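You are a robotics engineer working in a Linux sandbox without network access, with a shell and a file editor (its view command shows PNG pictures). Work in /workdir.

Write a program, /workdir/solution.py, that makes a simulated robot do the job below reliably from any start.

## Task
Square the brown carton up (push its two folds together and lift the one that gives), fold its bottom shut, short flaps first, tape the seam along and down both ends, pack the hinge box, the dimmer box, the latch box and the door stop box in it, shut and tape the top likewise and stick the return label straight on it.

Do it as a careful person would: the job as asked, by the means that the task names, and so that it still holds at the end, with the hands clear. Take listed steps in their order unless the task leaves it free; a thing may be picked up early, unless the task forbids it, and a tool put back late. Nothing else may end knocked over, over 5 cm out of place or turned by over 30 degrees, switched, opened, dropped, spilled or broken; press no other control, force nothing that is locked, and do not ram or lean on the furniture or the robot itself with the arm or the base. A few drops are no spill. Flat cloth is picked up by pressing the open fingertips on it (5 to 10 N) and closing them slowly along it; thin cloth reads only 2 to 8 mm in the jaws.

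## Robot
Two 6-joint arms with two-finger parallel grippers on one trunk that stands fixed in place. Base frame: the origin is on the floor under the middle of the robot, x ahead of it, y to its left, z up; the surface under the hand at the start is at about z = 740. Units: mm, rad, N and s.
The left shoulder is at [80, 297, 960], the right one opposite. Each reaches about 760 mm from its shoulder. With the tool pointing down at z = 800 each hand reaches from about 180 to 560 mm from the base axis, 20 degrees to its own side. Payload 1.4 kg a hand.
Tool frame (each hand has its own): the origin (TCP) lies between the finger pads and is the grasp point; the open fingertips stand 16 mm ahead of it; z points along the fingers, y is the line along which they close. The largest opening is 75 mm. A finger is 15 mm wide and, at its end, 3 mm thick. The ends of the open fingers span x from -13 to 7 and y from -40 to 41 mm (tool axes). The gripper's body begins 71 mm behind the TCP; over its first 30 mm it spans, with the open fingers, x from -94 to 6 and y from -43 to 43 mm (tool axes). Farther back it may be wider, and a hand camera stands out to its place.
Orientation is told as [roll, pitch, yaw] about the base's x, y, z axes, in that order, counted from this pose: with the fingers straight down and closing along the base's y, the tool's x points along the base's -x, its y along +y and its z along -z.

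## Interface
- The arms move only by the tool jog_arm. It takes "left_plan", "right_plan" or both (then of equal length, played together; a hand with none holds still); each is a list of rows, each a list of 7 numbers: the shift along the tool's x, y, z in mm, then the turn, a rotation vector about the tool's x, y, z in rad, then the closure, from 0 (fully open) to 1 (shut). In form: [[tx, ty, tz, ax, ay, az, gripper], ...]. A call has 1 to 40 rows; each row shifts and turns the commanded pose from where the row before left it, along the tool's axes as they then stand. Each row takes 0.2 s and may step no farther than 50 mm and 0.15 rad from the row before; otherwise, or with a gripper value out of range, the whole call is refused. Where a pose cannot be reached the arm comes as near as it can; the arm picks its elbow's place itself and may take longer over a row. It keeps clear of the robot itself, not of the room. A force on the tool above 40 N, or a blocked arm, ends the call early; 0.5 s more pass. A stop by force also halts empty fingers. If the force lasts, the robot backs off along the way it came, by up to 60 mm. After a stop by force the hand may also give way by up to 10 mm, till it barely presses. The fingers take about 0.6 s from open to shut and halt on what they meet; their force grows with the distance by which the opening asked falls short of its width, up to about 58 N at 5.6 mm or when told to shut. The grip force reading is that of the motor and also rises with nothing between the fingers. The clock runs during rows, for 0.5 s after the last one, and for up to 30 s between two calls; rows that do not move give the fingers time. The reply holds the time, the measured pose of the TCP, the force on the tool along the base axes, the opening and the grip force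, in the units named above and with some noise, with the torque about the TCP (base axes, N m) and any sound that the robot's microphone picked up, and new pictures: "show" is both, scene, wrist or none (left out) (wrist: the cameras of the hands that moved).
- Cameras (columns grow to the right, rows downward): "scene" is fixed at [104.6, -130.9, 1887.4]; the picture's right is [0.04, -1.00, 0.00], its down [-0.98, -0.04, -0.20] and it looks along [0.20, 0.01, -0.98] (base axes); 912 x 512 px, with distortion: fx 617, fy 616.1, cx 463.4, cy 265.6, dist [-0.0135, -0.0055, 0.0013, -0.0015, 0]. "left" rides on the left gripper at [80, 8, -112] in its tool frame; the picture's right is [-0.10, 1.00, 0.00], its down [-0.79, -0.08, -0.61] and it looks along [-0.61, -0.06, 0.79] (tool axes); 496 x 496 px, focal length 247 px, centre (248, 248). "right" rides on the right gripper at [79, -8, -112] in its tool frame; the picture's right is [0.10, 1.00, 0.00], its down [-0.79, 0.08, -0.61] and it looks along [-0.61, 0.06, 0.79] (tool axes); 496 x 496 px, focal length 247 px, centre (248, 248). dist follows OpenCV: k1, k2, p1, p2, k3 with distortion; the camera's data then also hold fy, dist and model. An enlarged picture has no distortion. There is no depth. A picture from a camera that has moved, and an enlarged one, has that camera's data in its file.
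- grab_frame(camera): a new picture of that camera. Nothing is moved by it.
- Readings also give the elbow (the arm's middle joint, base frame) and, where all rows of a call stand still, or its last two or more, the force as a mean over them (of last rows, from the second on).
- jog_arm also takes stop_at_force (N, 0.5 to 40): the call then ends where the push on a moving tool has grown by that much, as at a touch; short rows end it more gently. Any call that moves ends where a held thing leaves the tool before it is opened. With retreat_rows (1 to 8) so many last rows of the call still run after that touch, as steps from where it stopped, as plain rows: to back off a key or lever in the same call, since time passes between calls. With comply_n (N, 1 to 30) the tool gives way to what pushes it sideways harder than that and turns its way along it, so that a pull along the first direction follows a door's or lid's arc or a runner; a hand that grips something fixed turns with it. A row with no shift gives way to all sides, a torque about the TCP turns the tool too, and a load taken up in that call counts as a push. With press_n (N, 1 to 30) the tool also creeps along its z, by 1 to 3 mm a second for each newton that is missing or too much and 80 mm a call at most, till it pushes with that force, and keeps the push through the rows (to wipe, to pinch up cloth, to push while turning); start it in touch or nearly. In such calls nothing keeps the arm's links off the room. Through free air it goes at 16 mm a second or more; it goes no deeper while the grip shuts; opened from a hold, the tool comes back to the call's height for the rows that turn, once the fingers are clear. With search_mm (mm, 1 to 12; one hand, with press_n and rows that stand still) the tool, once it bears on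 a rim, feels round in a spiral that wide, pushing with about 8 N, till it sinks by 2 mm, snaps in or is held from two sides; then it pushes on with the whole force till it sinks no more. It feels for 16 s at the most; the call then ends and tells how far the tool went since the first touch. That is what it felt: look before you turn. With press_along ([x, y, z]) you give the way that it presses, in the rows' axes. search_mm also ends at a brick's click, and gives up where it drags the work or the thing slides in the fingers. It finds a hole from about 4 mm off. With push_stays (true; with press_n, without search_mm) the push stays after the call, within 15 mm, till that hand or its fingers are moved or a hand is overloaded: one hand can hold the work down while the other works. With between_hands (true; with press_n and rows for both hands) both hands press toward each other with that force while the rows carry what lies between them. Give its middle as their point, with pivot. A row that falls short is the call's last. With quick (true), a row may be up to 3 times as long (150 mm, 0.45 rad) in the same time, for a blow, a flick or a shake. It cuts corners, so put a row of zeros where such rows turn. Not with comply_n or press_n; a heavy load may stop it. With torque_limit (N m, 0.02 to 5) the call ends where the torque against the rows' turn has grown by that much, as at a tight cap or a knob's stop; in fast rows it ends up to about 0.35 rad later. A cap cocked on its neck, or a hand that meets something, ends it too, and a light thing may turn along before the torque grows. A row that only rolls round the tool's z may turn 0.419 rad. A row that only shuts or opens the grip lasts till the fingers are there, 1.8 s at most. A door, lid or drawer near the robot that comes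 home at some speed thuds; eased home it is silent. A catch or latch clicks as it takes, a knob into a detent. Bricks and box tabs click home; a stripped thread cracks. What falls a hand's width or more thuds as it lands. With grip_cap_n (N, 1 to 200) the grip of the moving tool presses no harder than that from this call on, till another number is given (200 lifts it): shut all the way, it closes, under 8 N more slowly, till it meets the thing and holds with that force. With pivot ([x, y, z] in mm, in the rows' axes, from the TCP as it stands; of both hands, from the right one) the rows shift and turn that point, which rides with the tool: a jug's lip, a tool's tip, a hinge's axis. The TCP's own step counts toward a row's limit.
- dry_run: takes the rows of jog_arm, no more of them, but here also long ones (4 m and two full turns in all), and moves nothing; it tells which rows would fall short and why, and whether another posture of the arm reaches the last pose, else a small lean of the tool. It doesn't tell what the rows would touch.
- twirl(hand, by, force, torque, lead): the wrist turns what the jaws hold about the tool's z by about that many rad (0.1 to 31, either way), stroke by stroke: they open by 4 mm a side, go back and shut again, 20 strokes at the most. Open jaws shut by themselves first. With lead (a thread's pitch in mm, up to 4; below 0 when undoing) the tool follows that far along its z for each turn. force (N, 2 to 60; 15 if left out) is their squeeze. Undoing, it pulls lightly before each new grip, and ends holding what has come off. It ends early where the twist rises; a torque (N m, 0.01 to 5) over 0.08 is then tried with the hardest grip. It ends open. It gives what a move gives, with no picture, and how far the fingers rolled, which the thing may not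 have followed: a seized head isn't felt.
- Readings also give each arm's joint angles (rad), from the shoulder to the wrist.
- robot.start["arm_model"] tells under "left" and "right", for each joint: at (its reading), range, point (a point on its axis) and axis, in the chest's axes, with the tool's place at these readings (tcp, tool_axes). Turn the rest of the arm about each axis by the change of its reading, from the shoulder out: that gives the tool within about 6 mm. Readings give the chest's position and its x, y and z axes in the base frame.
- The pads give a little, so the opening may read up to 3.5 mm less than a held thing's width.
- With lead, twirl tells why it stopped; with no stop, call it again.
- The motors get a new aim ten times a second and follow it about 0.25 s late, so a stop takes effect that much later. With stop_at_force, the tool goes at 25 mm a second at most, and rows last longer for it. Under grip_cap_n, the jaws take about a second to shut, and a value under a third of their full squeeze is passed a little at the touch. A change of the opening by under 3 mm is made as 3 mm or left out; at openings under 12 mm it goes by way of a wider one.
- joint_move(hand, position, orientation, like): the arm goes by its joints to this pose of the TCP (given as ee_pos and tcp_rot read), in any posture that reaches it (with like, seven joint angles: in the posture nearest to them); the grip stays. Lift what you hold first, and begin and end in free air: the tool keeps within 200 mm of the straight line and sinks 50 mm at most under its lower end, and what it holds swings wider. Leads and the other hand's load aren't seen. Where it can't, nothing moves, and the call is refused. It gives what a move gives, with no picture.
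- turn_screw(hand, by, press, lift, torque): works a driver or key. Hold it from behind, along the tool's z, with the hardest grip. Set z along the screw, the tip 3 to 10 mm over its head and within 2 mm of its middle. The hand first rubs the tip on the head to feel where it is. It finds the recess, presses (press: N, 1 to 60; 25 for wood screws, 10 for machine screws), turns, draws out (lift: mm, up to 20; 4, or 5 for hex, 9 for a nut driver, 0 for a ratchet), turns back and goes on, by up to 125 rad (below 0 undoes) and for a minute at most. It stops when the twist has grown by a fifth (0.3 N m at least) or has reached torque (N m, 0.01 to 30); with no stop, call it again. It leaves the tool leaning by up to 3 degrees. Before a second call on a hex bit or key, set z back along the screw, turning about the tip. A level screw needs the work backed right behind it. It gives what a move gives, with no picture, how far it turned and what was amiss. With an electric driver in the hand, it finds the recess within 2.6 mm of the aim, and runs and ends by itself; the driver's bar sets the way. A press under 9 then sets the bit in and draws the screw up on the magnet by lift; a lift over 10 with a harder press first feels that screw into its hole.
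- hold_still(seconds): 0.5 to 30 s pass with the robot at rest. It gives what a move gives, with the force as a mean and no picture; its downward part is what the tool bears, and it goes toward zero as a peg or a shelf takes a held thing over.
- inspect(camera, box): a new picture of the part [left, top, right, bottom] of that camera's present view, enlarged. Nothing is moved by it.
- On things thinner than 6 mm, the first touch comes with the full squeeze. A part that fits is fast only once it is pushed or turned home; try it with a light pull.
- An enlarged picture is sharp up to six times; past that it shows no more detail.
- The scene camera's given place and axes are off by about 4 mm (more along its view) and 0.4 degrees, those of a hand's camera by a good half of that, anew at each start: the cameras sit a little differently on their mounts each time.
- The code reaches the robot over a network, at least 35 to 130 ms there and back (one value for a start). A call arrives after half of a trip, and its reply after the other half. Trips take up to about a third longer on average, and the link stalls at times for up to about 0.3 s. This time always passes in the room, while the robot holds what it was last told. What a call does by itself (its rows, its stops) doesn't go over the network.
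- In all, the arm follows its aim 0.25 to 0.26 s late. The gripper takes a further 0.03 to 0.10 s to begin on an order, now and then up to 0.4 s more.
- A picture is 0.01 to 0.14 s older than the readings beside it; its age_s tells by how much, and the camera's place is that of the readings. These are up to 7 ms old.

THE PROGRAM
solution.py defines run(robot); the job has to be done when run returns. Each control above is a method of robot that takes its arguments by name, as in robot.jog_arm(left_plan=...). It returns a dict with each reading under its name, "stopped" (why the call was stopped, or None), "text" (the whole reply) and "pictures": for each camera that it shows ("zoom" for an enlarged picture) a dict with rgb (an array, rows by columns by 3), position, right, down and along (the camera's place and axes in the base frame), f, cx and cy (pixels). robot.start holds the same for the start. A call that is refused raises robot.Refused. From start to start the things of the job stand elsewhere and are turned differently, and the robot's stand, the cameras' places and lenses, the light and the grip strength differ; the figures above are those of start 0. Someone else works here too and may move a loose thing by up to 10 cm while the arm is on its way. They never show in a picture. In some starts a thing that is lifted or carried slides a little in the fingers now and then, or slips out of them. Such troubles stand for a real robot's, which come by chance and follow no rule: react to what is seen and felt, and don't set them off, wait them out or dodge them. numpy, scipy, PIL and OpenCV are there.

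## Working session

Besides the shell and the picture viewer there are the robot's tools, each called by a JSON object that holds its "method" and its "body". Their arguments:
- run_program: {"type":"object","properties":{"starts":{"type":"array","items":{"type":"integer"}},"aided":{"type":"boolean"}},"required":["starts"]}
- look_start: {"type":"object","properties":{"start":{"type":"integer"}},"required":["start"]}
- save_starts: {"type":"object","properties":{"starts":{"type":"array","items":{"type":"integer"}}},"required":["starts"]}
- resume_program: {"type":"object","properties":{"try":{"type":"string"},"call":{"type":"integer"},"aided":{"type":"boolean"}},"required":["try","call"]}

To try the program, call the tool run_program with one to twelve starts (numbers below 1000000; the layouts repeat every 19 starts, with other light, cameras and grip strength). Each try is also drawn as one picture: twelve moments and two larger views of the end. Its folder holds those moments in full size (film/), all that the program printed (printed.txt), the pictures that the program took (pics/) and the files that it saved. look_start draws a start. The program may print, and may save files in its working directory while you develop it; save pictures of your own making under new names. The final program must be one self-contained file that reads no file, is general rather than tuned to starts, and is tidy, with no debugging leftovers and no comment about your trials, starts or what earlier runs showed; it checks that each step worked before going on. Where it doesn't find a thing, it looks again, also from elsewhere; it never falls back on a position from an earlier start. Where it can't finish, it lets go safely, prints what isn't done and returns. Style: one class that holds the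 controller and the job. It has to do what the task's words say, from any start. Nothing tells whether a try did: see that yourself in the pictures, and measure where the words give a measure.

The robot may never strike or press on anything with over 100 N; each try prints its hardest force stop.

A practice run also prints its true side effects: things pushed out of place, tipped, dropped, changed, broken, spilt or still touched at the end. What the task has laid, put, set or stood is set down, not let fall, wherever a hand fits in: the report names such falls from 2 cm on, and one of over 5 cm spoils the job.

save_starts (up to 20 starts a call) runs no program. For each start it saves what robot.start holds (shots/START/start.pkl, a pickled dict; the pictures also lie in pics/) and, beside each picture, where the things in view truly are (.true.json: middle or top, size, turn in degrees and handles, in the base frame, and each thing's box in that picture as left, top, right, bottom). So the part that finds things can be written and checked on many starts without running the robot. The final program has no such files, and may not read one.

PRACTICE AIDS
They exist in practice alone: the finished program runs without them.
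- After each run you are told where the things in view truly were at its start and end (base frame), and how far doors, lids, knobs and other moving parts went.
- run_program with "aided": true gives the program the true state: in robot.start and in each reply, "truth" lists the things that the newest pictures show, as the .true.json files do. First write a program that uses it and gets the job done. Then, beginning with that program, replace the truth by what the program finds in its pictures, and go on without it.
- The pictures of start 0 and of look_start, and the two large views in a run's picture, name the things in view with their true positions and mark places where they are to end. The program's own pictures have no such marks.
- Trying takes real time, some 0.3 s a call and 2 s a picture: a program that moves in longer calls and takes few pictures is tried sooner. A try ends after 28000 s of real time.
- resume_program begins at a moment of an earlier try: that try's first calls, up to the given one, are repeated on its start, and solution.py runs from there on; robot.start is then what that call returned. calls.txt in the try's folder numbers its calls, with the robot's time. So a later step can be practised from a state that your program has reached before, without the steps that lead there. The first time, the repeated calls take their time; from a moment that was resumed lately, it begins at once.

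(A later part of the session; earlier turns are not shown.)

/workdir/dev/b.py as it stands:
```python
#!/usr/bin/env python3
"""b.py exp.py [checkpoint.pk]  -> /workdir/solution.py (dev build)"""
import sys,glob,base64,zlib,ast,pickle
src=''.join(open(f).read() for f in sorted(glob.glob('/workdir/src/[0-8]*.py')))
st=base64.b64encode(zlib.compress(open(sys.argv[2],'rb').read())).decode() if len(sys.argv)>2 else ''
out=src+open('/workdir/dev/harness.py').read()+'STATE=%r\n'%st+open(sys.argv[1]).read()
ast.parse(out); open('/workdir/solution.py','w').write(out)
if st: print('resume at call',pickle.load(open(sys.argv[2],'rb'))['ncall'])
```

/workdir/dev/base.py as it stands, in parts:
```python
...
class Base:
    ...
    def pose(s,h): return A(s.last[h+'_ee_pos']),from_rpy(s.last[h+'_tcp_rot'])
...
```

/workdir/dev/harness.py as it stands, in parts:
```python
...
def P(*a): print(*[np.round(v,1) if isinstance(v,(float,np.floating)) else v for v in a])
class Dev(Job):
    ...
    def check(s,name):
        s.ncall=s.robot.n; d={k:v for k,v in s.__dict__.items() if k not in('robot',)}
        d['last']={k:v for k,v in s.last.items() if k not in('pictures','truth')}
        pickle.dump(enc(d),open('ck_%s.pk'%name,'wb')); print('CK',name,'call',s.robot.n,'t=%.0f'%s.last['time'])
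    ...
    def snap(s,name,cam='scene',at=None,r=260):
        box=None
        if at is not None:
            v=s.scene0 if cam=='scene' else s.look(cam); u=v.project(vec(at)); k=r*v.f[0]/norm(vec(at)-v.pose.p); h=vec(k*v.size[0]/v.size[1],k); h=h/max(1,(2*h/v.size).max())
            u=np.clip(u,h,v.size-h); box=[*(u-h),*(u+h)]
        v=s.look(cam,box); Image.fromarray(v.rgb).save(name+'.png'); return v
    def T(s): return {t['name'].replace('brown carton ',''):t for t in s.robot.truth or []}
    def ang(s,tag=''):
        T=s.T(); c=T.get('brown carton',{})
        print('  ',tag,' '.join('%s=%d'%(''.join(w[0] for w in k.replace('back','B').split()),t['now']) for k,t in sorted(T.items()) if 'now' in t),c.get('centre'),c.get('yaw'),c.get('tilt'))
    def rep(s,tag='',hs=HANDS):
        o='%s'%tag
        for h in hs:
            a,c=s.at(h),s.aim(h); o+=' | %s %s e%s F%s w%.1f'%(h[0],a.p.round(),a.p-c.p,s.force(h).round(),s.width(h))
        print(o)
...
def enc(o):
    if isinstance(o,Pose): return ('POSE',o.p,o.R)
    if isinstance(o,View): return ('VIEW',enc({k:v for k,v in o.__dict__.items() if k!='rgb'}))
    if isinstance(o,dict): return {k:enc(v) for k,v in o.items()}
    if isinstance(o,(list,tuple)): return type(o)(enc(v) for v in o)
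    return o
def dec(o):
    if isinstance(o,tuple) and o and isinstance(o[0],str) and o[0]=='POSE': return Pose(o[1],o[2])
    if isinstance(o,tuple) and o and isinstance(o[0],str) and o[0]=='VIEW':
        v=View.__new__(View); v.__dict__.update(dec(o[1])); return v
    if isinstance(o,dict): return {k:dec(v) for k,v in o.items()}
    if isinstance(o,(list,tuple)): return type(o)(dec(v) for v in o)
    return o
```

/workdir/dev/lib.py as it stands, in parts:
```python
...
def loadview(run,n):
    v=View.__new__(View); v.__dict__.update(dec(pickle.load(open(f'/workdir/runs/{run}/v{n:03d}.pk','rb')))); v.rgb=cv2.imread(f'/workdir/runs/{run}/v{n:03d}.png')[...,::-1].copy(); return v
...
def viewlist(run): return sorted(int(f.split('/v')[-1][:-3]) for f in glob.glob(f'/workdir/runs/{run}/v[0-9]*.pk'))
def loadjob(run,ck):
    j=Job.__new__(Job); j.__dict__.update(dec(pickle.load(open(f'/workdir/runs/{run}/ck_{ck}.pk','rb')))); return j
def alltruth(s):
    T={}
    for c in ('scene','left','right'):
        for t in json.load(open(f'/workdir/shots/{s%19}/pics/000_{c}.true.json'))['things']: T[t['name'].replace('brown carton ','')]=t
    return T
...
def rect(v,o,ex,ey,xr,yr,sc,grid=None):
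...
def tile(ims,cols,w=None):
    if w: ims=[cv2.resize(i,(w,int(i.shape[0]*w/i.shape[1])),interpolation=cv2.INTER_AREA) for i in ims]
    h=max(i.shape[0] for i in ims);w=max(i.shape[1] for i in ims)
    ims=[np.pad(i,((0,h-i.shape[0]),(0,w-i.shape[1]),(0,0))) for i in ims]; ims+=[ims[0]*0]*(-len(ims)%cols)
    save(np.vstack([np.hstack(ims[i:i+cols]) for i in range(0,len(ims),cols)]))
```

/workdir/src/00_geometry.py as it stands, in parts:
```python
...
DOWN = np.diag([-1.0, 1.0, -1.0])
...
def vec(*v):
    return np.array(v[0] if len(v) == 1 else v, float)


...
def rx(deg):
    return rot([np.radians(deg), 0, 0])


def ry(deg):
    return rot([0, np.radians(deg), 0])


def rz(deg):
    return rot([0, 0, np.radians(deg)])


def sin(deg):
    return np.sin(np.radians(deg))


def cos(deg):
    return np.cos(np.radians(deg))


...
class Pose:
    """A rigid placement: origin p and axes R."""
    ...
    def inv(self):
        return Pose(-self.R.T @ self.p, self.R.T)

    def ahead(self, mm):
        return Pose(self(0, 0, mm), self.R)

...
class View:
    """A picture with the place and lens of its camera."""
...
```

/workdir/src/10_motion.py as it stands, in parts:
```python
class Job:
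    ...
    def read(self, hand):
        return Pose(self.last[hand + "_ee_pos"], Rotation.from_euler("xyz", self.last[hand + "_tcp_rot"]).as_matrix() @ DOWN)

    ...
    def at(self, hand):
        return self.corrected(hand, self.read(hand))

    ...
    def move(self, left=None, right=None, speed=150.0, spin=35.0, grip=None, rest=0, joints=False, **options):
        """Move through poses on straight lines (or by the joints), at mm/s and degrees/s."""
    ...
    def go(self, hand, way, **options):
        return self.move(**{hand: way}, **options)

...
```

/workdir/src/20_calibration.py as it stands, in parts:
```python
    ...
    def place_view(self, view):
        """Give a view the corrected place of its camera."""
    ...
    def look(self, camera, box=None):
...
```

{"method": "run_program", "body": {"starts": [8,2,18], "aided": true}}

```text
start 8: the program ran to its end; ended at 23 s after 24 calls; force stops 0; side effects: none; picture: runs/006_start8/film.png
truly, at the start (base frame, mm): brown carton middle [353.0, 120.0, 742.0], turned -89.0 degrees; hinge box middle [352.0, 436.0, 754.0], turned -103.0 degrees; brown carton inside top [308.0, 119.0, 828.0], turned -89.0 degrees; dimmer box middle [543.0, 418.0, 759.0], turned -9.0 degrees; latch box middle [405.0, 316.0, 756.0], turned 115.0 degrees; door stop box middle [550.0, 297.0, 757.0], turned -1.0 degrees; return label middle [464.0, -403.0, 815.0], turned -89.0 degrees; brown carton back bottom flap middle [262.0, -52.0, 752.0], turned to 0.0 degrees (shut 90.0, open 0.0); brown carton back wall middle [356.0, -50.0, 752.0], turned to 178.0 degrees (shut 90.0, open 0.0); brown carton front bottom flap middle [259.0, 118.0, 742.0], turned to 0.0 degrees (shut 90.0, open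 0.0); brown carton left bottom flap middle [262.0, 153.0, 749.0], turned to 0.0 degrees (shut 90.0, open 0.0); brown carton back top flap middle [450.0, -48.0, 752.0], turned to 0.0 degrees (shut 90.0, open 0.0); brown carton left wall middle [352.0, 155.0, 749.0], turned to 2.0 degrees (shut 90.0, open 0.0); brown carton front top flap middle [447.0, 122.0, 742.0], turned to 0.0 degrees (shut 90.0, open 0.0); brown carton left top flap middle [442.0, 157.0, 749.0], turned to 0.0 degrees (shut 90.0, open 0.0); red tape gun middle [379.0, -271.0, 769.0], turned 3.0 degrees
truly, at the end (base frame, mm): brown carton middle [353.0, 120.0, 742.0], turned -89.0 degrees; hinge box middle [352.0, 436.0, 754.0], turned -103.0 degrees; brown carton inside top [308.0, 119.0, 828.0], turned -89.0 degrees; dimmer box middle [543.0, 418.0, 759.0], turned -9.0 degrees; latch box middle [405.0, 316.0, 756.0], turned 115.0 degrees; door stop box middle [550.0, 297.0, 757.0], turned -1.0 degrees; return label middle [464.0, -403.0, 815.0], turned -89.0 degrees; label feeder middle [490.0, -403.0, 777.0], turned -89.0 degrees; red tape gun middle [379.0, -271.0, 769.0], turned 3.0 degrees; brown carton left bottom flap middle [262.0, 153.0, 749.0], turned to 0.0 degrees (shut 90.0, open 0.0); brown carton left wall middle [352.0, 155.0, 749.0], turned to 2.0 degrees (shut 90.0, open 0.0)
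truly, parts that move: brown carton back bottom flap turns from 90 (shut) to 0 (open) degrees: 0 at the start, 0 to 0 on the way, 0 at the end; brown carton back wall turns from 90 (shut) to 0 (open) degrees: 178 at the start, 178 to 178 on the way, 178 at the end; brown carton front bottom flap turns from 90 (shut) to 0 (open) degrees: 0 at the start, 0 to 0 on the way, 0 at the end; brown carton left bottom flap turns from 90 (shut) to 0 (open) degrees: 0 at the start, 0 to 0 on the way, 0 at the end; brown carton back top flap turns from 90 (shut) to 0 (open) degrees: 0 at the start, 0 to 0 on the way, 0 at the end; brown carton left wall turns from 90 (shut) to 0 (open) degrees: 2 at the start, 2 to 2 on the way, 2 at the end; brown carton front top flap turns from 90 (shut) to 0 (open) degrees: 0 at the start, 0 to 0 on the way, 0 at the end; brown carton left top flap turns from 90 (shut) to 0 (open) degrees: 0 at the start, 0 to 0 on the way, 0 at the end
cal (np.int64(10277), np.float64(0.7155190419828726)) 24
left [-0.3  0.1  0.6 -0.9 -0.9 -2.1] [ 1.9 -0.4  0.7]
right [-1.2  0.2  0.6 -0.5 -3.3  4.3] [-0.9 -0.5  0.8]
[-4.1 -1.1 -2.4] [-0.2  0.  -0. ]
CK cal call 24 t=23

start 2: the program ran to its end; ended at 24 s after 24 calls; force stops 0; side effects: none; picture: runs/006_start2/film.png
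truly, at the start (base frame, mm): hinge box middle [350.0, 395.0, 754.0], turned 94.0 degrees; brown carton inside top [479.0, 269.0, 828.0], turned -93.0 degrees; dimmer box middle [431.0, 543.0, 759.0], turned 0.0 degrees; latch box middle [686.0, 470.0, 756.0], turned -144.0 degrees; door stop box middle [557.0, 471.0, 757.0], turned -9.0 degrees; return label middle [524.0, -342.0, 815.0], turned -77.0 degrees; brown carton left bottom flap middle [436.0, 307.0, 749.0], turned to 0.0 degrees (shut 90.0, open 0.0); brown carton right bottom flap middle [424.0, 67.0, 745.0], turned to -0.0 degrees (shut 90.0, open 0.0); brown carton back bottom flap middle [421.0, 102.0, 752.0], turned to 0.0 degrees (shut 90.0, open 0.0); brown carton front bottom flap middle [430.0, 272.0, 742.0], turned to 0.0 degrees (shut 90.0, open 0.0); brown carton left wall middle [526.0, 302.0, 749.0], turned to 2.0 degrees (shut 90.0, open 0.0); brown carton right wall middle [513.0, 62.0, 745.0], turned to 2.0 degrees (shut 90.0, open 0.0); brown carton back wall middle [515.0, 97.0, 752.0], turned to 178.0 degrees (shut 90.0, open 0.0); red tape gun middle [519.0, -145.0, 769.0], turned 7.0 degrees; brown carton left top flap middle [615.0, 297.0, 749.0], turned to 0.0 degrees (shut 90.0, open 0.0); brown carton right top flap middle [603.0, 58.0, 745.0], turned to -0.0 degrees (shut 90.0, open 0.0)
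truly, at the end (base frame, mm): hinge box middle [350.0, 395.0, 754.0], turned 94.0 degrees; brown carton inside top [479.0, 269.0, 828.0], turned -93.0 degrees; dimmer box middle [431.0, 543.0, 759.0], turned 0.0 degrees; latch box middle [686.0, 470.0, 756.0], turned -144.0 degrees; door stop box middle [557.0, 471.0, 757.0], turned -9.0 degrees; return label middle [524.0, -342.0, 815.0], turned -77.0 degrees; brown carton left bottom flap middle [436.0, 307.0, 749.0], turned to 0.0 degrees (shut 90.0, open 0.0); brown carton front bottom flap middle [430.0, 272.0, 742.0], turned to 0.0 degrees (shut 90.0, open 0.0); label feeder middle [549.0, -336.0, 777.0], turned -77.0 degrees; brown carton left wall middle [526.0, 302.0, 749.0], turned to 2.0 degrees (shut 90.0, open 0.0)
truly, parts that move: brown carton left bottom flap turns from 90 (shut) to 0 (open) degrees: 0 at the start, 0 to 0 on the way, 0 at the end; brown carton right bottom flap turns from 90 (shut) to 0 (open) degrees: -0 at the start, -0 to -0 on the way, -0 at the end; brown carton back bottom flap turns from 90 (shut) to 0 (open) degrees: 0 at the start, 0 to 0 on the way, 0 at the end; brown carton front bottom flap turns from 90 (shut) to 0 (open) degrees: 0 at the start, 0 to 0 on the way, 0 at the end; brown carton left wall turns from 90 (shut) to 0 (open) degrees: 2 at the start, 2 to 2 on the way, 2 at the end; brown carton right wall turns from 90 (shut) to 0 (open) degrees: 2 at the start, 2 to 2 on the way, 2 at the end; brown carton back wall turns from 90 (shut) to 0 (open) degrees: 178 at the start, 178 to 178 on the way, 178 at the end; brown carton left top flap turns from 90 (shut) to 0 (open) degrees: 0 at the start, 0 to 0 on the way, 0 at the end
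cal (np.int64(6492), np.float64(0.6523311897106109)) 23
left [ 0.1 -0.   0.6  0.4 -0.2  2.1] [0.8 0.8 0.6]
right [-0.3  0.  -0.2  1.5 -0.5  0.4] [-0.7 -0.7 -0.5]
[-1.1  0.9 -1. ] [-0.1  0.   0.3]
CK cal call 24 t=23

start 18: the program ran to its end; ended at 23 s after 24 calls; force stops 0; side effects: none; picture: runs/006_start18/film.png
truly, at the start (base frame, mm): brown carton middle [276.0, -171.0, 742.0], turned -133.0 degrees; hinge box middle [347.0, 65.0, 754.0], turned -134.0 degrees; brown carton inside top [243.0, -140.0, 828.0], turned -133.0 degrees; dimmer box middle [461.0, -278.0, 759.0], turned -146.0 degrees; latch box middle [417.0, 6.0, 756.0], turned -101.0 degrees; door stop box middle [578.0, -145.0, 757.0], turned 43.0 degrees; return label middle [-12.0, -621.0, 815.0], turned -133.0 degrees; brown carton back top flap middle [228.0, -359.0, 752.0], turned to 0.0 degrees (shut 90.0, open 0.0); brown carton front top flap middle [344.0, -235.0, 742.0], turned to 0.0 degrees (shut 90.0, open 0.0); brown carton left top flap middle [365.0, -207.0, 749.0], turned to 0.0 degrees (shut 90.0, open 0.0); brown carton back wall middle [159.0, -295.0, 752.0], turned to 178.0 degrees (shut 90.0, open 0.0); brown carton left wall middle [300.0, -145.0, 749.0], turned to 2.0 degrees (shut 90.0, open 0.0); leaflet middle [475.0, -476.0, 873.0], turned -133.0 degrees; brown carton back bottom flap middle [91.0, -230.0, 752.0], turned to 0.0 degrees (shut 90.0, open 0.0); brown carton front bottom flap middle [208.0, -107.0, 742.0], turned to 0.0 degrees (shut 90.0, open 0.0); brown carton left bottom flap middle [235.0, -84.0, 749.0], turned to 0.0 degrees (shut 90.0, open 0.0)
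truly, at the end (base frame, mm): brown carton middle [276.0, -171.0, 742.0], turned -133.0 degrees; hinge box middle [347.0, 65.0, 754.0], turned -134.0 degrees; brown carton inside top [243.0, -140.0, 828.0], turned -133.0 degrees; dimmer box middle [461.0, -278.0, 759.0], turned -146.0 degrees; latch box middle [417.0, 6.0, 756.0], turned -101.0 degrees; door stop box middle [578.0, -145.0, 757.0], turned 43.0 degrees; return label middle [-12.0, -621.0, 815.0], turned -133.0 degrees; brown carton right top flap middle [201.0, -382.0, 745.0], turned to -0.0 degrees (shut 90.0, open 0.0); brown carton back top flap middle [228.0, -359.0, 752.0], turned to 0.0 degrees (shut 90.0, open 0.0); leaflet middle [475.0, -476.0, 873.0], turned -133.0 degrees; red tape gun middle [21.0, -468.0, 769.0], turned -41.0 degrees; brown carton back wall middle [159.0, -295.0, 752.0], turned to 178.0 degrees (shut 90.0, open 0.0); label feeder middle [7.0, -639.0, 777.0], turned -133.0 degrees; brown carton front top flap middle [344.0, -235.0, 742.0], turned to 0.0 degrees (shut 90.0, open 0.0); brown carton back bottom flap middle [91.0, -230.0, 752.0], turned to 0.0 degrees (shut 90.0, open 0.0); brown carton left top flap middle [365.0, -207.0, 749.0], turned to 0.0 degrees (shut 90.0, open 0.0)
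truly, parts that move: brown carton back top flap turns from 90 (shut) to 0 (open) degrees: 0 at the start, 0 to 0 on the way, 0 at the end; brown carton front top flap turns from 90 (shut) to 0 (open) degrees: 0 at the start, 0 to 0 on the way, 0 at the end; brown carton left top flap turns from 90 (shut) to 0 (open) degrees: 0 at the start, 0 to 0 on the way, 0 at the end; brown carton back wall turns from 90 (shut) to 0 (open) degrees: 178 at the start, 178 to 178 on the way, 178 at the end; brown carton left wall turns from 90 (shut) to 0 (open) degrees: 2 at the start, 2 to 2 on the way, 2 at the end; brown carton back bottom flap turns from 90 (shut) to 0 (open) degrees: 0 at the start, 0 to 0 on the way, 0 at the end; brown carton front bottom flap turns from 90 (shut) to 0 (open) degrees: 0 at the start, 0 to 0 on the way, 0 at the end; brown carton left bottom flap turns from 90 (shut) to 0 (open) degrees: 0 at the start, 0 to 0 on the way, 0 at the end
cal (np.int64(5140), np.float64(0.5462274176408076)) 20
left [ 2.1 -0.2  0.8 -5.  -1.4  0.3] [ 2.5 -0.2 -1.7]
right [-2.4  1.4 -0.7  3.   1.6  2.4] [-1.5 -1.   2.1]
[-2.4 -2.7 -2.1] [0.6 1.  1.4]
CK cal call 24 t=22
```

```bash
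cd /workdir/dev; cat > /tmp/a.py <<'E'
exec(open('/workdir/dev/lib.py').read())
ims=[]
for s in (8,2,18):
    run='006_start%d'%s; j=loadjob(run,'cal'); V=[j.place_view(loadview(run,n)) for n in viewlist(run)[1:]]; T=alltruth(s)
    for sel in (V[:-1],V[-1:]):
        L=[]
        for v in sel:
            im=v.rgb.copy()
            if v.name!='scene': cv2.fillPoly(im,[np.int32([(240,200),(258,200),(330,315),(405,340),(405,420),(355,496),(140,496),(90,420),(90,340),(168,315)])],0)
            w=View.__new__(View); w.__dict__.update(v.__dict__); w.rgb=im
            r=rect(w,vec(0,0,750),(0,-1,0),(1,0,0),(-650,750),(-100,850),.6).astype(float); r[r.sum(2)==0]=np.nan; L.append(r)
        im=np.nan_to_num(np.nanmedian(L,0)).astype(np.uint8)
        ins=T['inside']; C=rz(ins['yaw']+90); F=Pose(vec(*ins['top'][:2],740)+C@vec(44.5,0,0),C)
        def draw(P): cv2.polylines(im,[np.int32(np.c_[650-P[:,1],850-P[:,0]]*.6*16)],True,(0,255,255),1,cv2.LINE_AA,4)
        draw(F([(-136,-290,0),(136,-290,0),(136,120,0),(-136,120,0)]))
        ims.append(im)
tile(ims,2)
E
python3 /tmp/a.py 2>/dev/null
```

```text
(no output)
```

View /tmp/m.png

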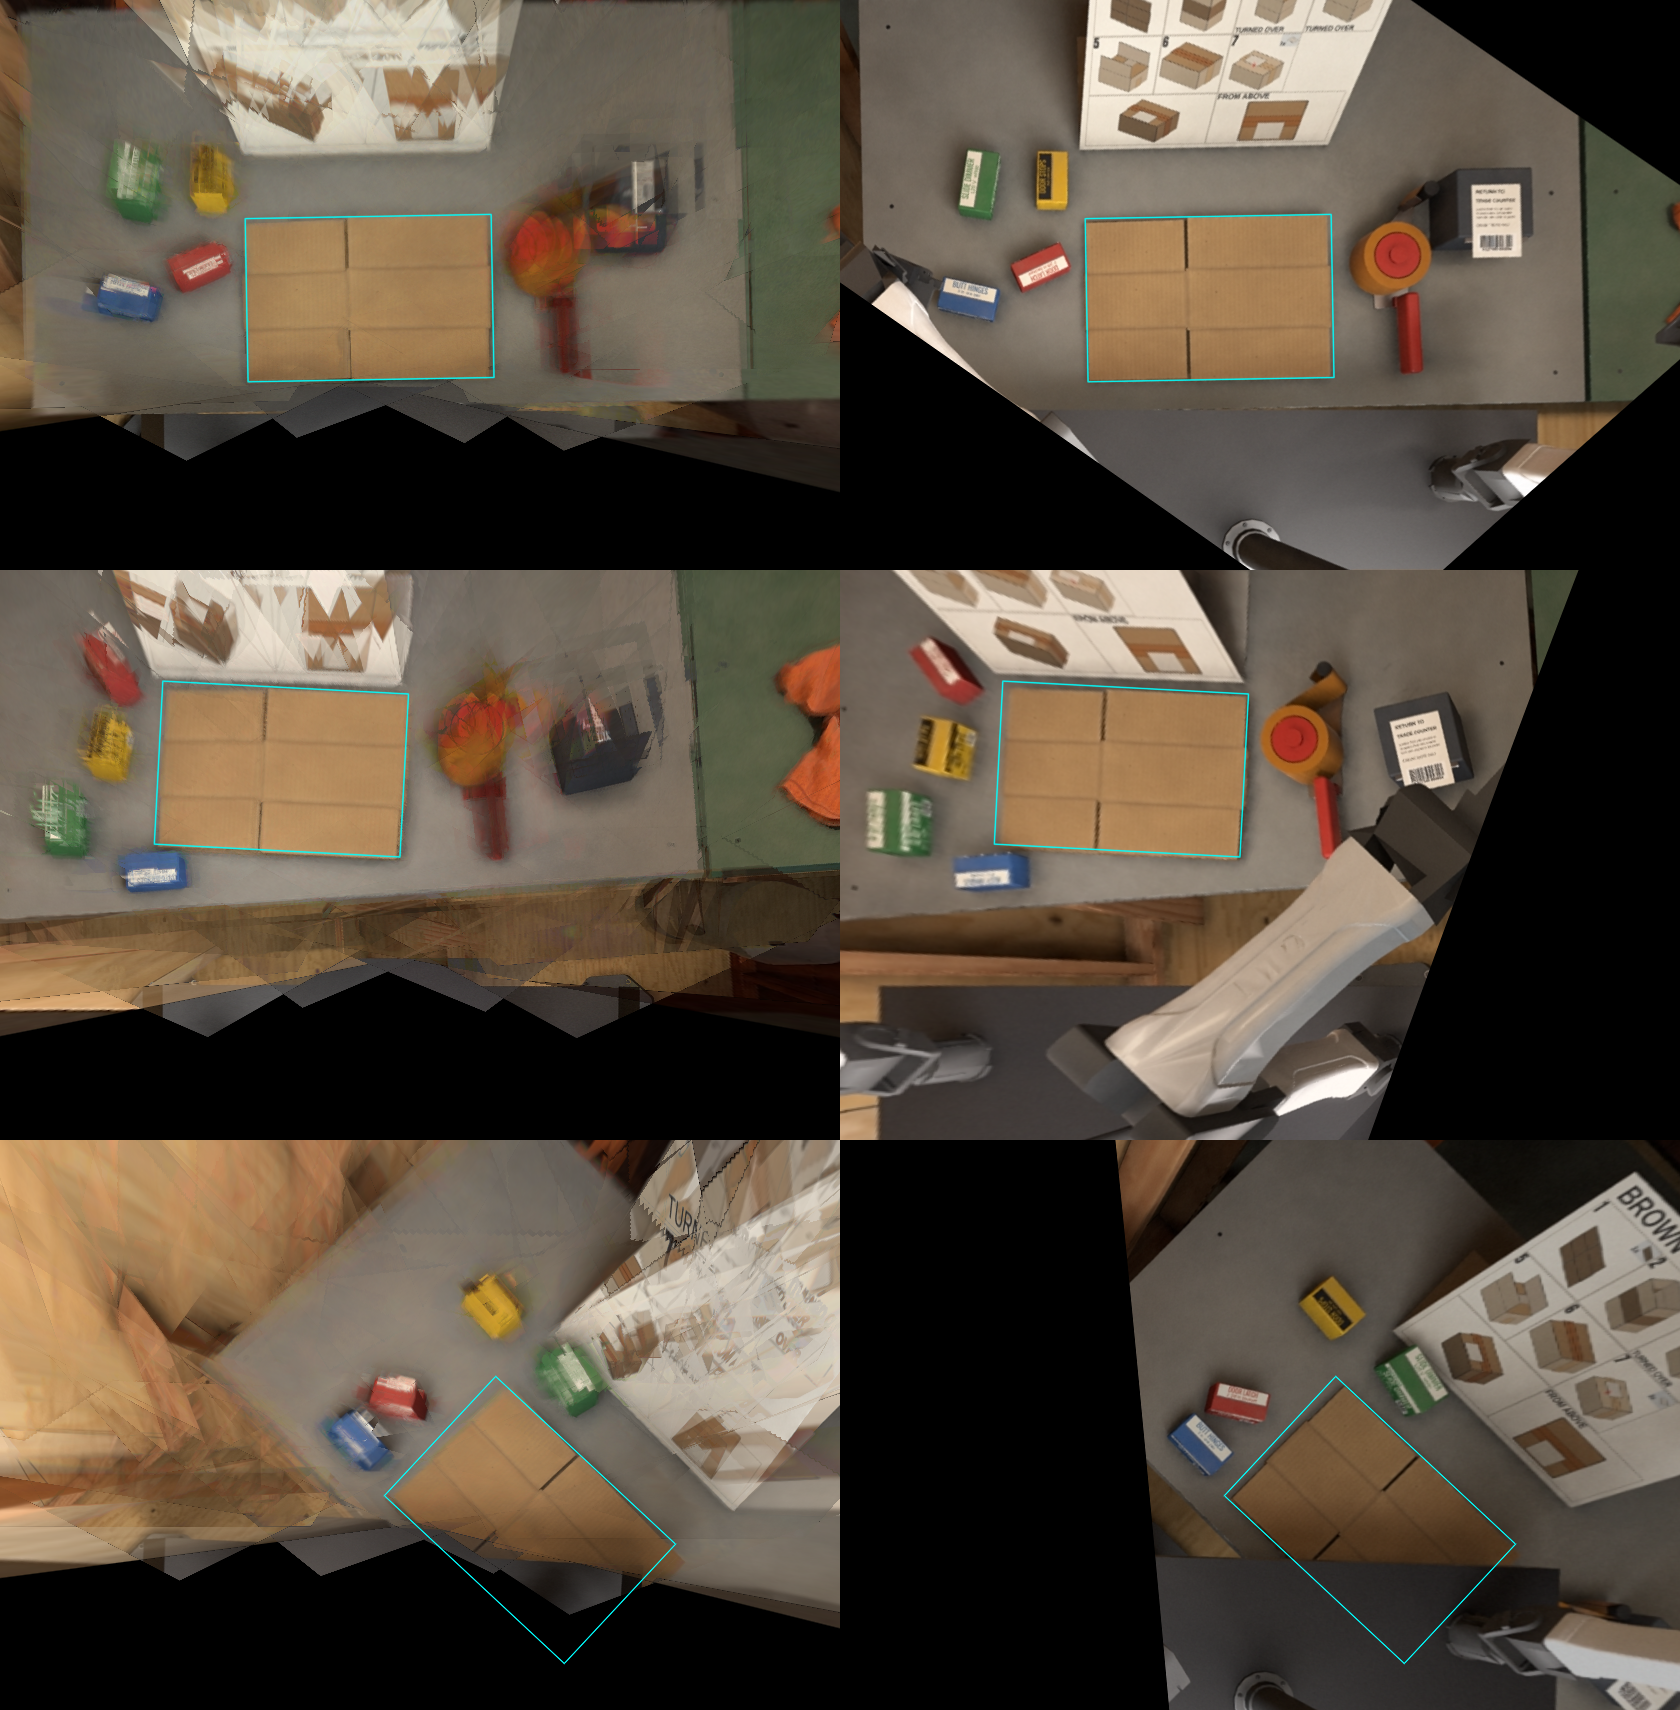

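```bash
cd /workdir/dev; cat > x_common.py <<'E'
def flat_frame(T):
    ins=T['inside']; C=rz(ins['yaw']+90); return Pose(vec(*ins['top'][:2],740)+C@vec(44.5,0,0),C)
def tip(P,R): return Pose(P,R).ahead(-16)
E
cat x_common.py > e5.py; cat >> e5.py <<'E'
def run(robot):
    s=Dev(robot); s.look('scene'); F=flat_frame(s.T())
    s.move(left=Pose((330,230,900),rz(-90)@ry(-35)@DOWN),right=Pose((330,-60,900),DOWN),joints=True,rest=2)
    s.look('left'); import pickle; pickle.dump(enc(s.at('right')),open('g0.pk','wb'))
    s.move(right=Pose((330,-60,900),rz(90)@DOWN),rest=2); s.look('left'); pickle.dump(enc(s.at('right')),open('g1.pk','wb'))
    s.move(right=Pose((330,-60,900),rz(90)@DOWN),rest=5,grip=0.); s.look('left'); pickle.dump(enc(s.at('right')),open('g2.pk','wb'))
    RL=F.R@rx(-25)@ry(-25)@DOWN; RR=F.R@rx(30)@ry(-25)@DOWN
    s.move(left=tip(F(0,135,120),RL),right=tip(F(0,-305,120),RR),grip=1.,joints=True)
    s.move(left=[tip(F(0,135,15),RL),tip(F(0,133,2),RL)],right=[tip(F(0,-305,15),RR),tip(F(0,-303,2),RR)],speed=60,rest=2); s.rep('down')
    s.move(left=tip(F(0,123,1),RL),right=tip(F(0,-288,2),RR),speed=20,rest=2); s.rep('in')
    s.snap('r1','right');s.snap('l1','left'); s.check('in')
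    arc=lambda a:tip(F(0,-120-168*cos(a),2+168*sin(a)),RR)
    for a0,a1 in ((0,15),(15,45),(45,90),(90,114)):
        s.go('right',[arc(a) for a in range(a0+3,a1+1,3)],speed=60,rest=2); s.rep('a%d'%a1)
        s.snap('a%d'%a1,at=F(0,-50,80)); s.ang()
    s.go('right',[arc(a) for a in range(111,80,-3)]+[tip(F(0,-290,200),RR)],speed=60,rest=5)
    s.snap('b',at=F(0,-50,80)); s.ang()
E
./b.py e5.py ../runs/006_start8/ck_cal.pk
```

```text
resume at call 24
```

{"method": "resume_program", "body": {"try": "006_start8", "call": 24, "aided": true}}

```text
start 8: the program ran to its end; ended at 62 s after 22 calls; force stops 0; side effects: none; picture: runs/007_start8/film.png
truly, at the start (base frame, mm): brown carton middle [353.0, 120.0, 742.0], turned -89.0 degrees; hinge box middle [352.0, 436.0, 754.0], turned -103.0 degrees; brown carton inside top [308.0, 119.0, 828.0], turned -89.0 degrees; dimmer box middle [543.0, 418.0, 759.0], turned -9.0 degrees; latch box middle [405.0, 316.0, 756.0], turned 115.0 degrees; door stop box middle [550.0, 297.0, 757.0], turned -1.0 degrees; return label middle [464.0, -403.0, 815.0], turned -89.0 degrees; brown carton back bottom flap middle [262.0, -52.0, 752.0], turned to 0.0 degrees (shut 90.0, open 0.0); brown carton back wall middle [356.0, -50.0, 752.0], turned to 178.0 degrees (shut 90.0, open 0.0); brown carton front bottom flap middle [259.0, 118.0, 742.0], turned to 0.0 degrees (shut 90.0, open 0.0); brown carton left bottom flap middle [262.0, 153.0, 749.0], turned to 0.0 degrees (shut 90.0, open 0.0); brown carton back top flap middle [450.0, -48.0, 752.0], turned to 0.0 degrees (shut 90.0, open 0.0); brown carton left wall middle [352.0, 155.0, 749.0], turned to 2.0 degrees (shut 90.0, open 0.0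); brown carton front top flap middle [447.0, 122.0, 742.0], turned to 0.0 degrees (shut 90.0, open 0.0); brown carton left top flap middle [442.0, 157.0, 749.0], turned to 0.0 degrees (shut 90.0, open 0.0); red tape gun middle [379.0, -271.0, 769.0], turned 3.0 degrees
truly, at the end (base frame, mm): brown carton middle [353.0, 120.0, 742.0], turned -89.0 degrees; hinge box middle [352.0, 436.0, 754.0], turned -103.0 degrees; brown carton inside top [308.0, 119.0, 828.0], turned -89.0 degrees; dimmer box middle [543.0, 418.0, 759.0], turned -9.0 degrees; latch box middle [405.0, 316.0, 756.0], turned 115.0 degrees; door stop box middle [550.0, 297.0, 757.0], turned -1.0 degrees; return label middle [464.0, -403.0, 815.0], turned -89.0 degrees; brown carton left wall middle [352.0, 155.0, 749.0], turned to 2.0 degrees (shut 90.0, open 0.0); brown carton left bottom flap middle [262.0, 153.0, 749.0], turned to 0.0 degrees (shut 90.0, open 0.0); brown carton left top flap middle [442.0, 157.0, 749.0], turned to 0.0 degrees (shut 90.0, open 0.0); brown carton front bottom flap middle [259.0, 118.0, 742.0], turned to 0.0 degrees (shut 90.0, open 0.0); brown carton front top flap middle [447.0, 122.0, 742.0], turned to 0.0 degrees (shut 90.0, open 0.0); red tape gun middle [383.0, -271.0, 769.0], turned 0.0 degrees; brown carton right wall middle [357.0, -85.0, 745.0], turned to 2.0 degrees (shut 90.0, open 0.0); brown carton back wall middle [356.0, -50.0, 752.0], turned to 178.0 degrees (shut 90.0, open 0.0); brown carton right top flap middle [447.0, -83.0, 745.0], turned to -0.0 degrees (shut 90.0, open 0.0)
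truly, parts that move: brown carton back bottom flap turns from 90 (shut) to 0 (open) degrees: 0 at the start, 0 to 0 on the way, 0 at the end; brown carton back wall turns from 90 (shut) to 0 (open) degrees: 178 at the start, 178 to 178 on the way, 178 at the end; brown carton front bottom flap turns from 90 (shut) to 0 (open) degrees: 0 at the start, 0 to 0 on the way, 0 at the end; brown carton left bottom flap turns from 90 (shut) to 0 (open) degrees: 0 at the start, 0 to 0 on the way, 0 at the end; brown carton back top flap turns from 90 (shut) to 0 (open) degrees: 0 at the start, 0 to 0 on the way, 0 at the end; brown carton left wall turns from 90 (shut) to 0 (open) degrees: 2 at the start, 2 to 2 on the way, 2 at the end; brown carton front top flap turns from 90 (shut) to 0 (open) degrees: 0 at the start, 0 to 0 on the way, 0 at the end; brown carton left top flap turns from 90 (shut) to 0 (open) degrees: 0 at the start, 0 to 0 on the way, 0 at the end
down | l [344. 260. 757.] e[1.2 1.5 1.6] F[-1.  2.  0.] w0.0 | r [ 356. -186.  763.] e[4.8 4.7 8.6] F[-2. -0.  4.] w0.0
in | l [343. 250. 755.] e[-0.6  0.9  0.5] F[-1. -0.  2.] w0.0 | r [ 351. -175.  757.] e[-0.1  0.4  2.3] F[ 0. -1.  0.] w0.0
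CK in call 36 t=43
a15 | l [343. 249. 755.] e[-0.6  0.6  0.6] F[-0.  1. -1.] w0.0 | r [ 348. -170.  798.] e[-2.3 -0.1 -0.4] F[-0. -0. -2.] w0.0
    Bbf=0 Bw=178 fbf=0 lbf=0 ltf=0 lw=2 rbf=0 rw=2 [353.0, 120.0, 742.0] -89.0 0
a45 | l [343. 249. 755.] e[-0.6  0.6  0.6] F[ 0.  0. -1.] w0.0 | r [ 348. -127.  872.] e[-1.7 -0.3 -1.8] F[-0. -1. -1.] w0.0
    Bbf=0 Bw=178 fbf=0 ftf=0 lbf=0 ltf=0 lw=2 rbf=0 rw=2 [353.0, 120.0, 742.0] -89.0 0
a90 | l [343. 249. 755.] e[-0.6  0.6  0.6] F[ 1.  0. -1.] w0.0 | r [347.  -7. 924.] e[-1.2  0.3  1.6] F[-1. -2. -1.] w0.0
    Bbf=0 Btf=0 Bw=178 fbf=0 ftf=0 lbf=0 ltf=0 lw=2 rw=2 [353.0, 120.0, 742.0] -89.0 0
a114 | l [343. 249. 755.] e[-0.6  0.6  0.6] F[ 0.  0. -1.] w0.0 | r [346.  61. 909.] e[-1.1  0.3  0.7] F[-0. -0.  1.] w0.0
    Bbf=0 Btf=0 Bw=178 fbf=0 ftf=0 lbf=0 ltf=0 lw=2 rw=2 [353.0, 120.0, 742.0] -89.0 0
    Bw=178 fbf=0 ftf=0 lbf=0 ltf=0 lw=2 rbf=0 rw=2 [353.0, 120.0, 742.0] -89.0 0
```

```bash
cd /workdir/dev; cat > /tmp/a.py <<'E'
exec(open('/workdir/dev/lib.py').read())
run='007_start8'; n=viewlist(run); ims=[]
for k in range(3):
    v=loadview(run,n[1+k]); G=dec(pickle.load(open(f'/workdir/runs/{run}/g{k}.pk','rb')))
    print(G.inv()(v.pose.p))
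    ims.append(rect(v,G.p,G.R[:,0 if k==0 else 1],-G.R[:,2],(-110,110),(-30,190),2,20))
ims+=[np.array(Image.open(f'/workdir/runs/{run}/{f}.png'))[:440,28:468] for f in ('r1','l1')]+[loadview(run,n[1]).rgb[:440,28:468]]
tile(ims,3)
E
python3 /tmp/a.py
```

```text
[-12.1 418.2 -43.3]
[-419.3   -6.4  -49.8]
[-419.5   -7.2  -49. ]
```

View /tmp/m.png

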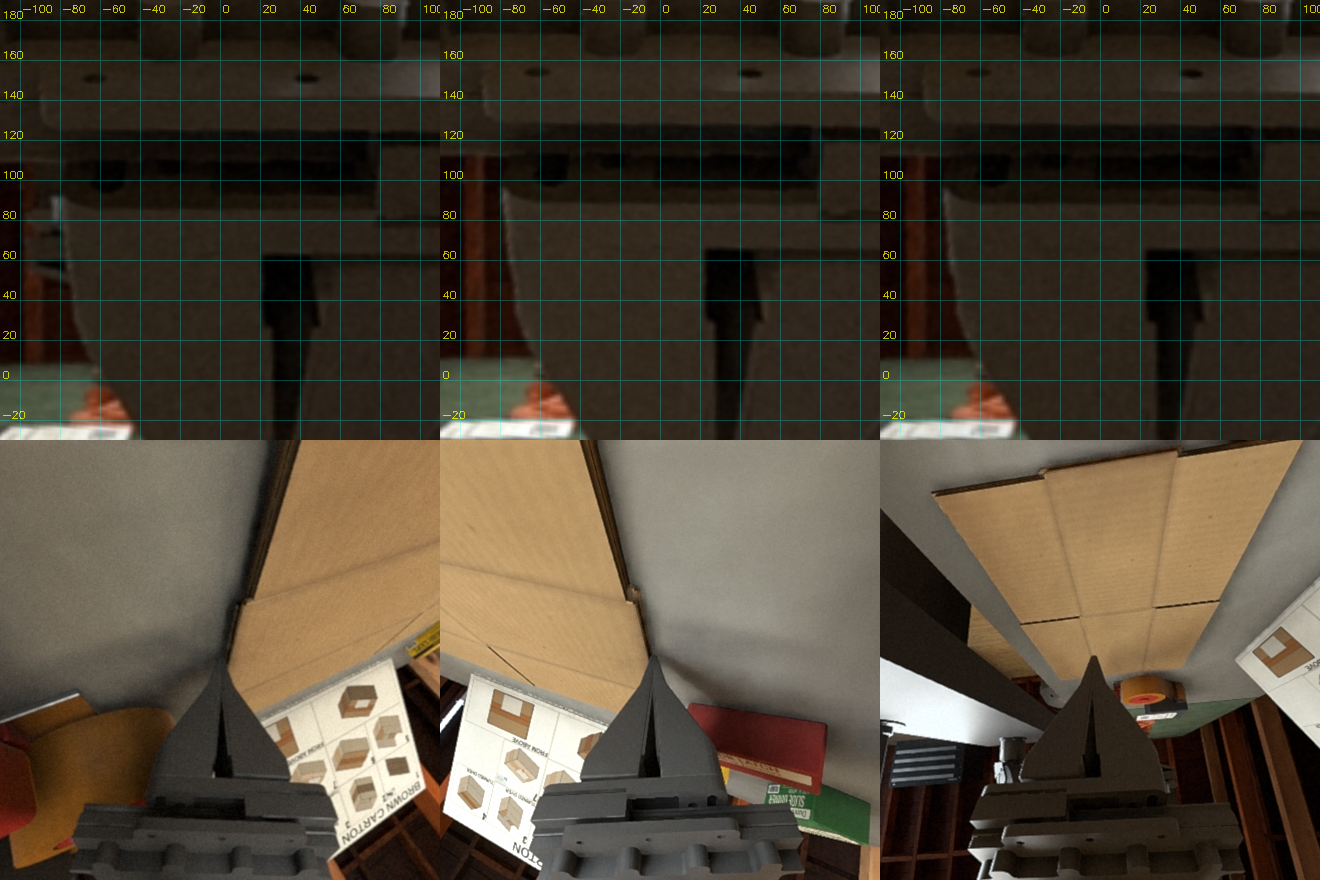

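```bash
cd /workdir/dev; cat x_common.py > e5.py; cat >> e5.py <<'E'
def run(robot):
    s=Dev(robot); s.look('scene'); F=flat_frame(s.T())
    s.move(left=Pose((330,120,930),rz(-45)@ry(-85)@DOWN),right=Pose((430,-50,880),rz(45)@ry(-20)@DOWN),joints=True,rest=2)
    for k,(yaw,g) in enumerate(((45,1.),(-45,1.),(-45,0.))):
        s.move(right=Pose((430,-50,880),rz(yaw)@DOWN),rest=4,grip=g); s.look('left'); pickle.dump(enc(s.at('right')),open('g%d.pk'%k,'wb'))
    RL=F.R@rx(-25)@ry(-25)@DOWN; RR=F.R@rx(15)@ry(-35)@DOWN
    s.move(left=tip(F(0,135,120),RL),right=tip(F(-20,-305,120),RR),grip=1.,joints=True)
    s.move(left=[tip(F(0,135,15),RL),tip(F(0,133,1),RL)],right=[tip(F(-20,-300,15),RR),tip(F(-20,-300,0),RR)],speed=60,rest=2); s.rep('down')
    s.move(left=tip(F(0,119,1),RL),right=tip(F(-20,-282,0),RR),speed=20,rest=2); s.rep('in')
    s.snap('r1','right');s.snap('l1','left'); s.check('in')
    arc=lambda a:tip(F(-20,-120-160*cos(a),160*sin(a)),RR)
    for a0,a1 in ((0,15),(15,45),(45,90),(90,114)):
        s.go('right',[arc(a) for a in range(a0+3,a1+1,3)],speed=60,rest=2); s.rep('a%d'%a1)
        s.snap('a%d'%a1,at=F(0,-50,80)); s.ang()
    s.go('right',[arc(a) for a in range(111,80,-3)]+[tip(F(0,-290,200),RR)],speed=60,rest=5)
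    s.snap('b',at=F(0,-50,80)); s.ang()
E
./b.py e5.py ../runs/006_start8/ck_cal.pk
```

```text
resume at call 24
```

{"method": "resume_program", "body": {"try": "006_start8", "call": 24, "aided": true}}

```text
start 8: the program ran to its end; ended at 64 s after 23 calls; force stops 0; side effects: returns is still touched; picture: runs/008_start8/film.png
truly, at the start (base frame, mm): brown carton middle [353.0, 120.0, 742.0], turned -89.0 degrees; hinge box middle [352.0, 436.0, 754.0], turned -103.0 degrees; brown carton inside top [308.0, 119.0, 828.0], turned -89.0 degrees; dimmer box middle [543.0, 418.0, 759.0], turned -9.0 degrees; latch box middle [405.0, 316.0, 756.0], turned 115.0 degrees; door stop box middle [550.0, 297.0, 757.0], turned -1.0 degrees; return label middle [464.0, -403.0, 815.0], turned -89.0 degrees; brown carton back bottom flap middle [262.0, -52.0, 752.0], turned to 0.0 degrees (shut 90.0, open 0.0); brown carton back wall middle [356.0, -50.0, 752.0], turned to 178.0 degrees (shut 90.0, open 0.0); brown carton front bottom flap middle [259.0, 118.0, 742.0], turned to 0.0 degrees (shut 90.0, open 0.0); brown carton left bottom flap middle [262.0, 153.0, 749.0], turned to 0.0 degrees (shut 90.0, open 0.0); brown carton back top flap middle [450.0, -48.0, 752.0], turned to 0.0 degrees (shut 90.0, open 0.0); brown carton left wall middle [352.0, 155.0, 749.0], turned to 2.0 degrees (shut 90.0, open 0.0); brown carton front top flap middle [447.0, 122.0, 742.0], turned to 0.0 degrees (shut 90.0, open 0.0); brown carton left top flap middle [442.0, 157.0, 749.0], turned to 0.0 degrees (shut 90.0, open 0.0); red tape gun middle [379.0, -271.0, 769.0], turned 3.0 degrees
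truly, at the end (base frame, mm): brown carton middle [352.0, 120.0, 742.0], turned -90.0 degrees; hinge box middle [352.0, 436.0, 754.0], turned -103.0 degrees; brown carton inside top [307.0, 120.0, 828.0], turned -90.0 degrees; dimmer box middle [543.0, 418.0, 759.0], turned -9.0 degrees; latch box middle [405.0, 316.0, 756.0], turned 115.0 degrees; door stop box middle [550.0, 297.0, 757.0], turned -1.0 degrees; return label middle [464.0, -403.0, 815.0], turned -89.0 degrees; brown carton left wall middle [351.0, 155.0, 749.0], turned to 2.0 degrees (shut 90.0, open 0.0); brown carton left bottom flap middle [261.0, 154.0, 749.0], turned to 0.0 degrees (shut 90.0, open 0.0); brown carton left top flap middle [441.0, 156.0, 749.0], turned to 0.0 degrees (shut 90.0, open 0.0); brown carton front bottom flap middle [258.0, 119.0, 742.0], turned to -0.0 degrees (shut 90.0, open 0.0); brown carton front top flap middle [445.0, 120.0, 742.0], turned to -0.0 degrees (shut 90.0, open 0.0); red tape gun middle [379.0, -271.0, 769.0], turned 3.0 degrees; brown carton right wall middle [353.0, -85.0, 745.0], turned to 2.0 degrees (shut 90.0, open 0.0); brown carton back wall middle [353.0, -50.0, 752.0], turned to 178.0 degrees (shut 90.0, open 0.0); brown carton right top flap middle [443.0, -85.0, 745.0], turned to -0.0 degrees (shut 90.0, open 0.0)
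truly, parts that move: brown carton back bottom flap turns from 90 (shut) to 0 (open) degrees: 0 at the start, 0 to 0 on the way, 0 at the end; brown carton back wall turns from 90 (shut) to 0 (open) degrees: 178 at the start, 178 to 178 on the way, 178 at the end; brown carton front bottom flap turns from 90 (shut) to 0 (open) degrees: 0 at the start, 0 to 0 on the way, -0 at the end; brown carton left bottom flap turns from 90 (shut) to 0 (open) degrees: 0 at the start, 0 to 0 on the way, 0 at the end; brown carton back top flap turns from 90 (shut) to 0 (open) degrees: 0 at the start, 0 to 0 on the way, 0 at the end; brown carton left wall turns from 90 (shut) to 0 (open) degrees: 2 at the start, 2 to 2 on the way, 2 at the end; brown carton front top flap turns from 90 (shut) to 0 (open) degrees: 0 at the start, 0 to 0 on the way, -0 at the end; brown carton left top flap turns from 90 (shut) to 0 (open) degrees: 0 at the start, 0 to 0 on the way, 0 at the end
  !! room left -0.4 call 26
down | l [343. 260. 755.] e[-0.   1.6  1.1] F[-1.  0.  1.] w0.0 | r [ 330. -184.  755.] e[1.1 0.1 1.9] F[ 0. -1.  1.] w0.0
in | l [343. 247. 755.] e[-0.9  2.4  0.4] F[-1.  2.  0.] w0.0 | r [ 328. -170.  753.] e[-0.1 -3.9  0.8] F[-1. -1.  1.] w0.0
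CK in call 37 t=45
a15 | l [343. 247. 755.] e[-0.8  2.4  0.4] F[ 0.  2. -1.] w0.0 | r [ 327. -161.  793.] e[-1.5 -2.2 -1.1] F[ 0. -0. -2.] w0.0
    Bbf=0 Bw=178 fbf=0 lbf=0 ltf=0 lw=2 rbf=0 rw=2 [352.0, 120.0, 742.0] -90.0 0
a45 | l [343. 247. 755.] e[-0.8  2.4  0.4] F[1. 1. 0.] w0.0 | r [ 326. -118.  864.] e[-1.4 -0.3 -2. ] F[ 1.  0. -1.] w0.0
    Bbf=0 Bw=178 fbf=0 ftf=0 lbf=0 ltf=0 lw=2 rbf=0 rw=2 [352.0, 120.0, 742.0] -90.0 0
a90 | l [343. 247. 755.] e[-0.8  2.4  0.4] F[1. 2. 1.] w0.0 | r [323.  -6. 913.] e[-2.  -1.7  0.1] F[-1. -2.  1.] w0.0
    Bbf=0 Bw=178 fbf=0 ftf=0 lbf=0 ltf=0 lw=2 rbf=0 rw=2 [352.0, 120.0, 742.0] -90.0 0
a114 | l [343. 247. 755.] e[-0.8  2.4  0.4] F[ 0.  2. -0.] w0.0 | r [323.  59. 899.] e[-1.3 -2.1  0.3] F[-1. -3. -1.] w0.0
    Bbf=0 Bw=178 fbf=0 ftf=0 lbf=0 ltf=0 lw=2 rbf=0 rw=2 [352.0, 120.0, 742.0] -90.0 0
    Bw=178 fbf=0 ftf=0 lbf=0 ltf=0 lw=2 rbf=0 rw=2 [352.0, 120.0, 742.0] -90.0 0
```

```bash
cd /workdir/dev; cat > /tmp/a.py <<'E'
exec(open('/workdir/dev/lib.py').read())
run='008_start8'; n=viewlist(run); ims=[]
for k in range(3):
    v=loadview(run,n[1+k]); G=dec(pickle.load(open(f'/workdir/runs/{run}/g{k}.pk','rb')))
    print(G.inv()(v.pose.p))
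    ims.append(rect(v,G.p,G.R[:,1 if k==0 else 0],-G.R[:,2],(-110,110),(-30,190),2,20))
ims+=[np.array(Image.open(f'/workdir/runs/{run}/{f}.png'))[:440,28:468] for f in ('r1','l1')]+[loadview(run,n[2]).rgb[:440,28:468]]
tile(ims,3)
E
python3 /tmp/a.py
```

```text
[-59.9 307.5  20.8]
[306.3  65.   15.7]
[306.4  64.4  16.6]
```

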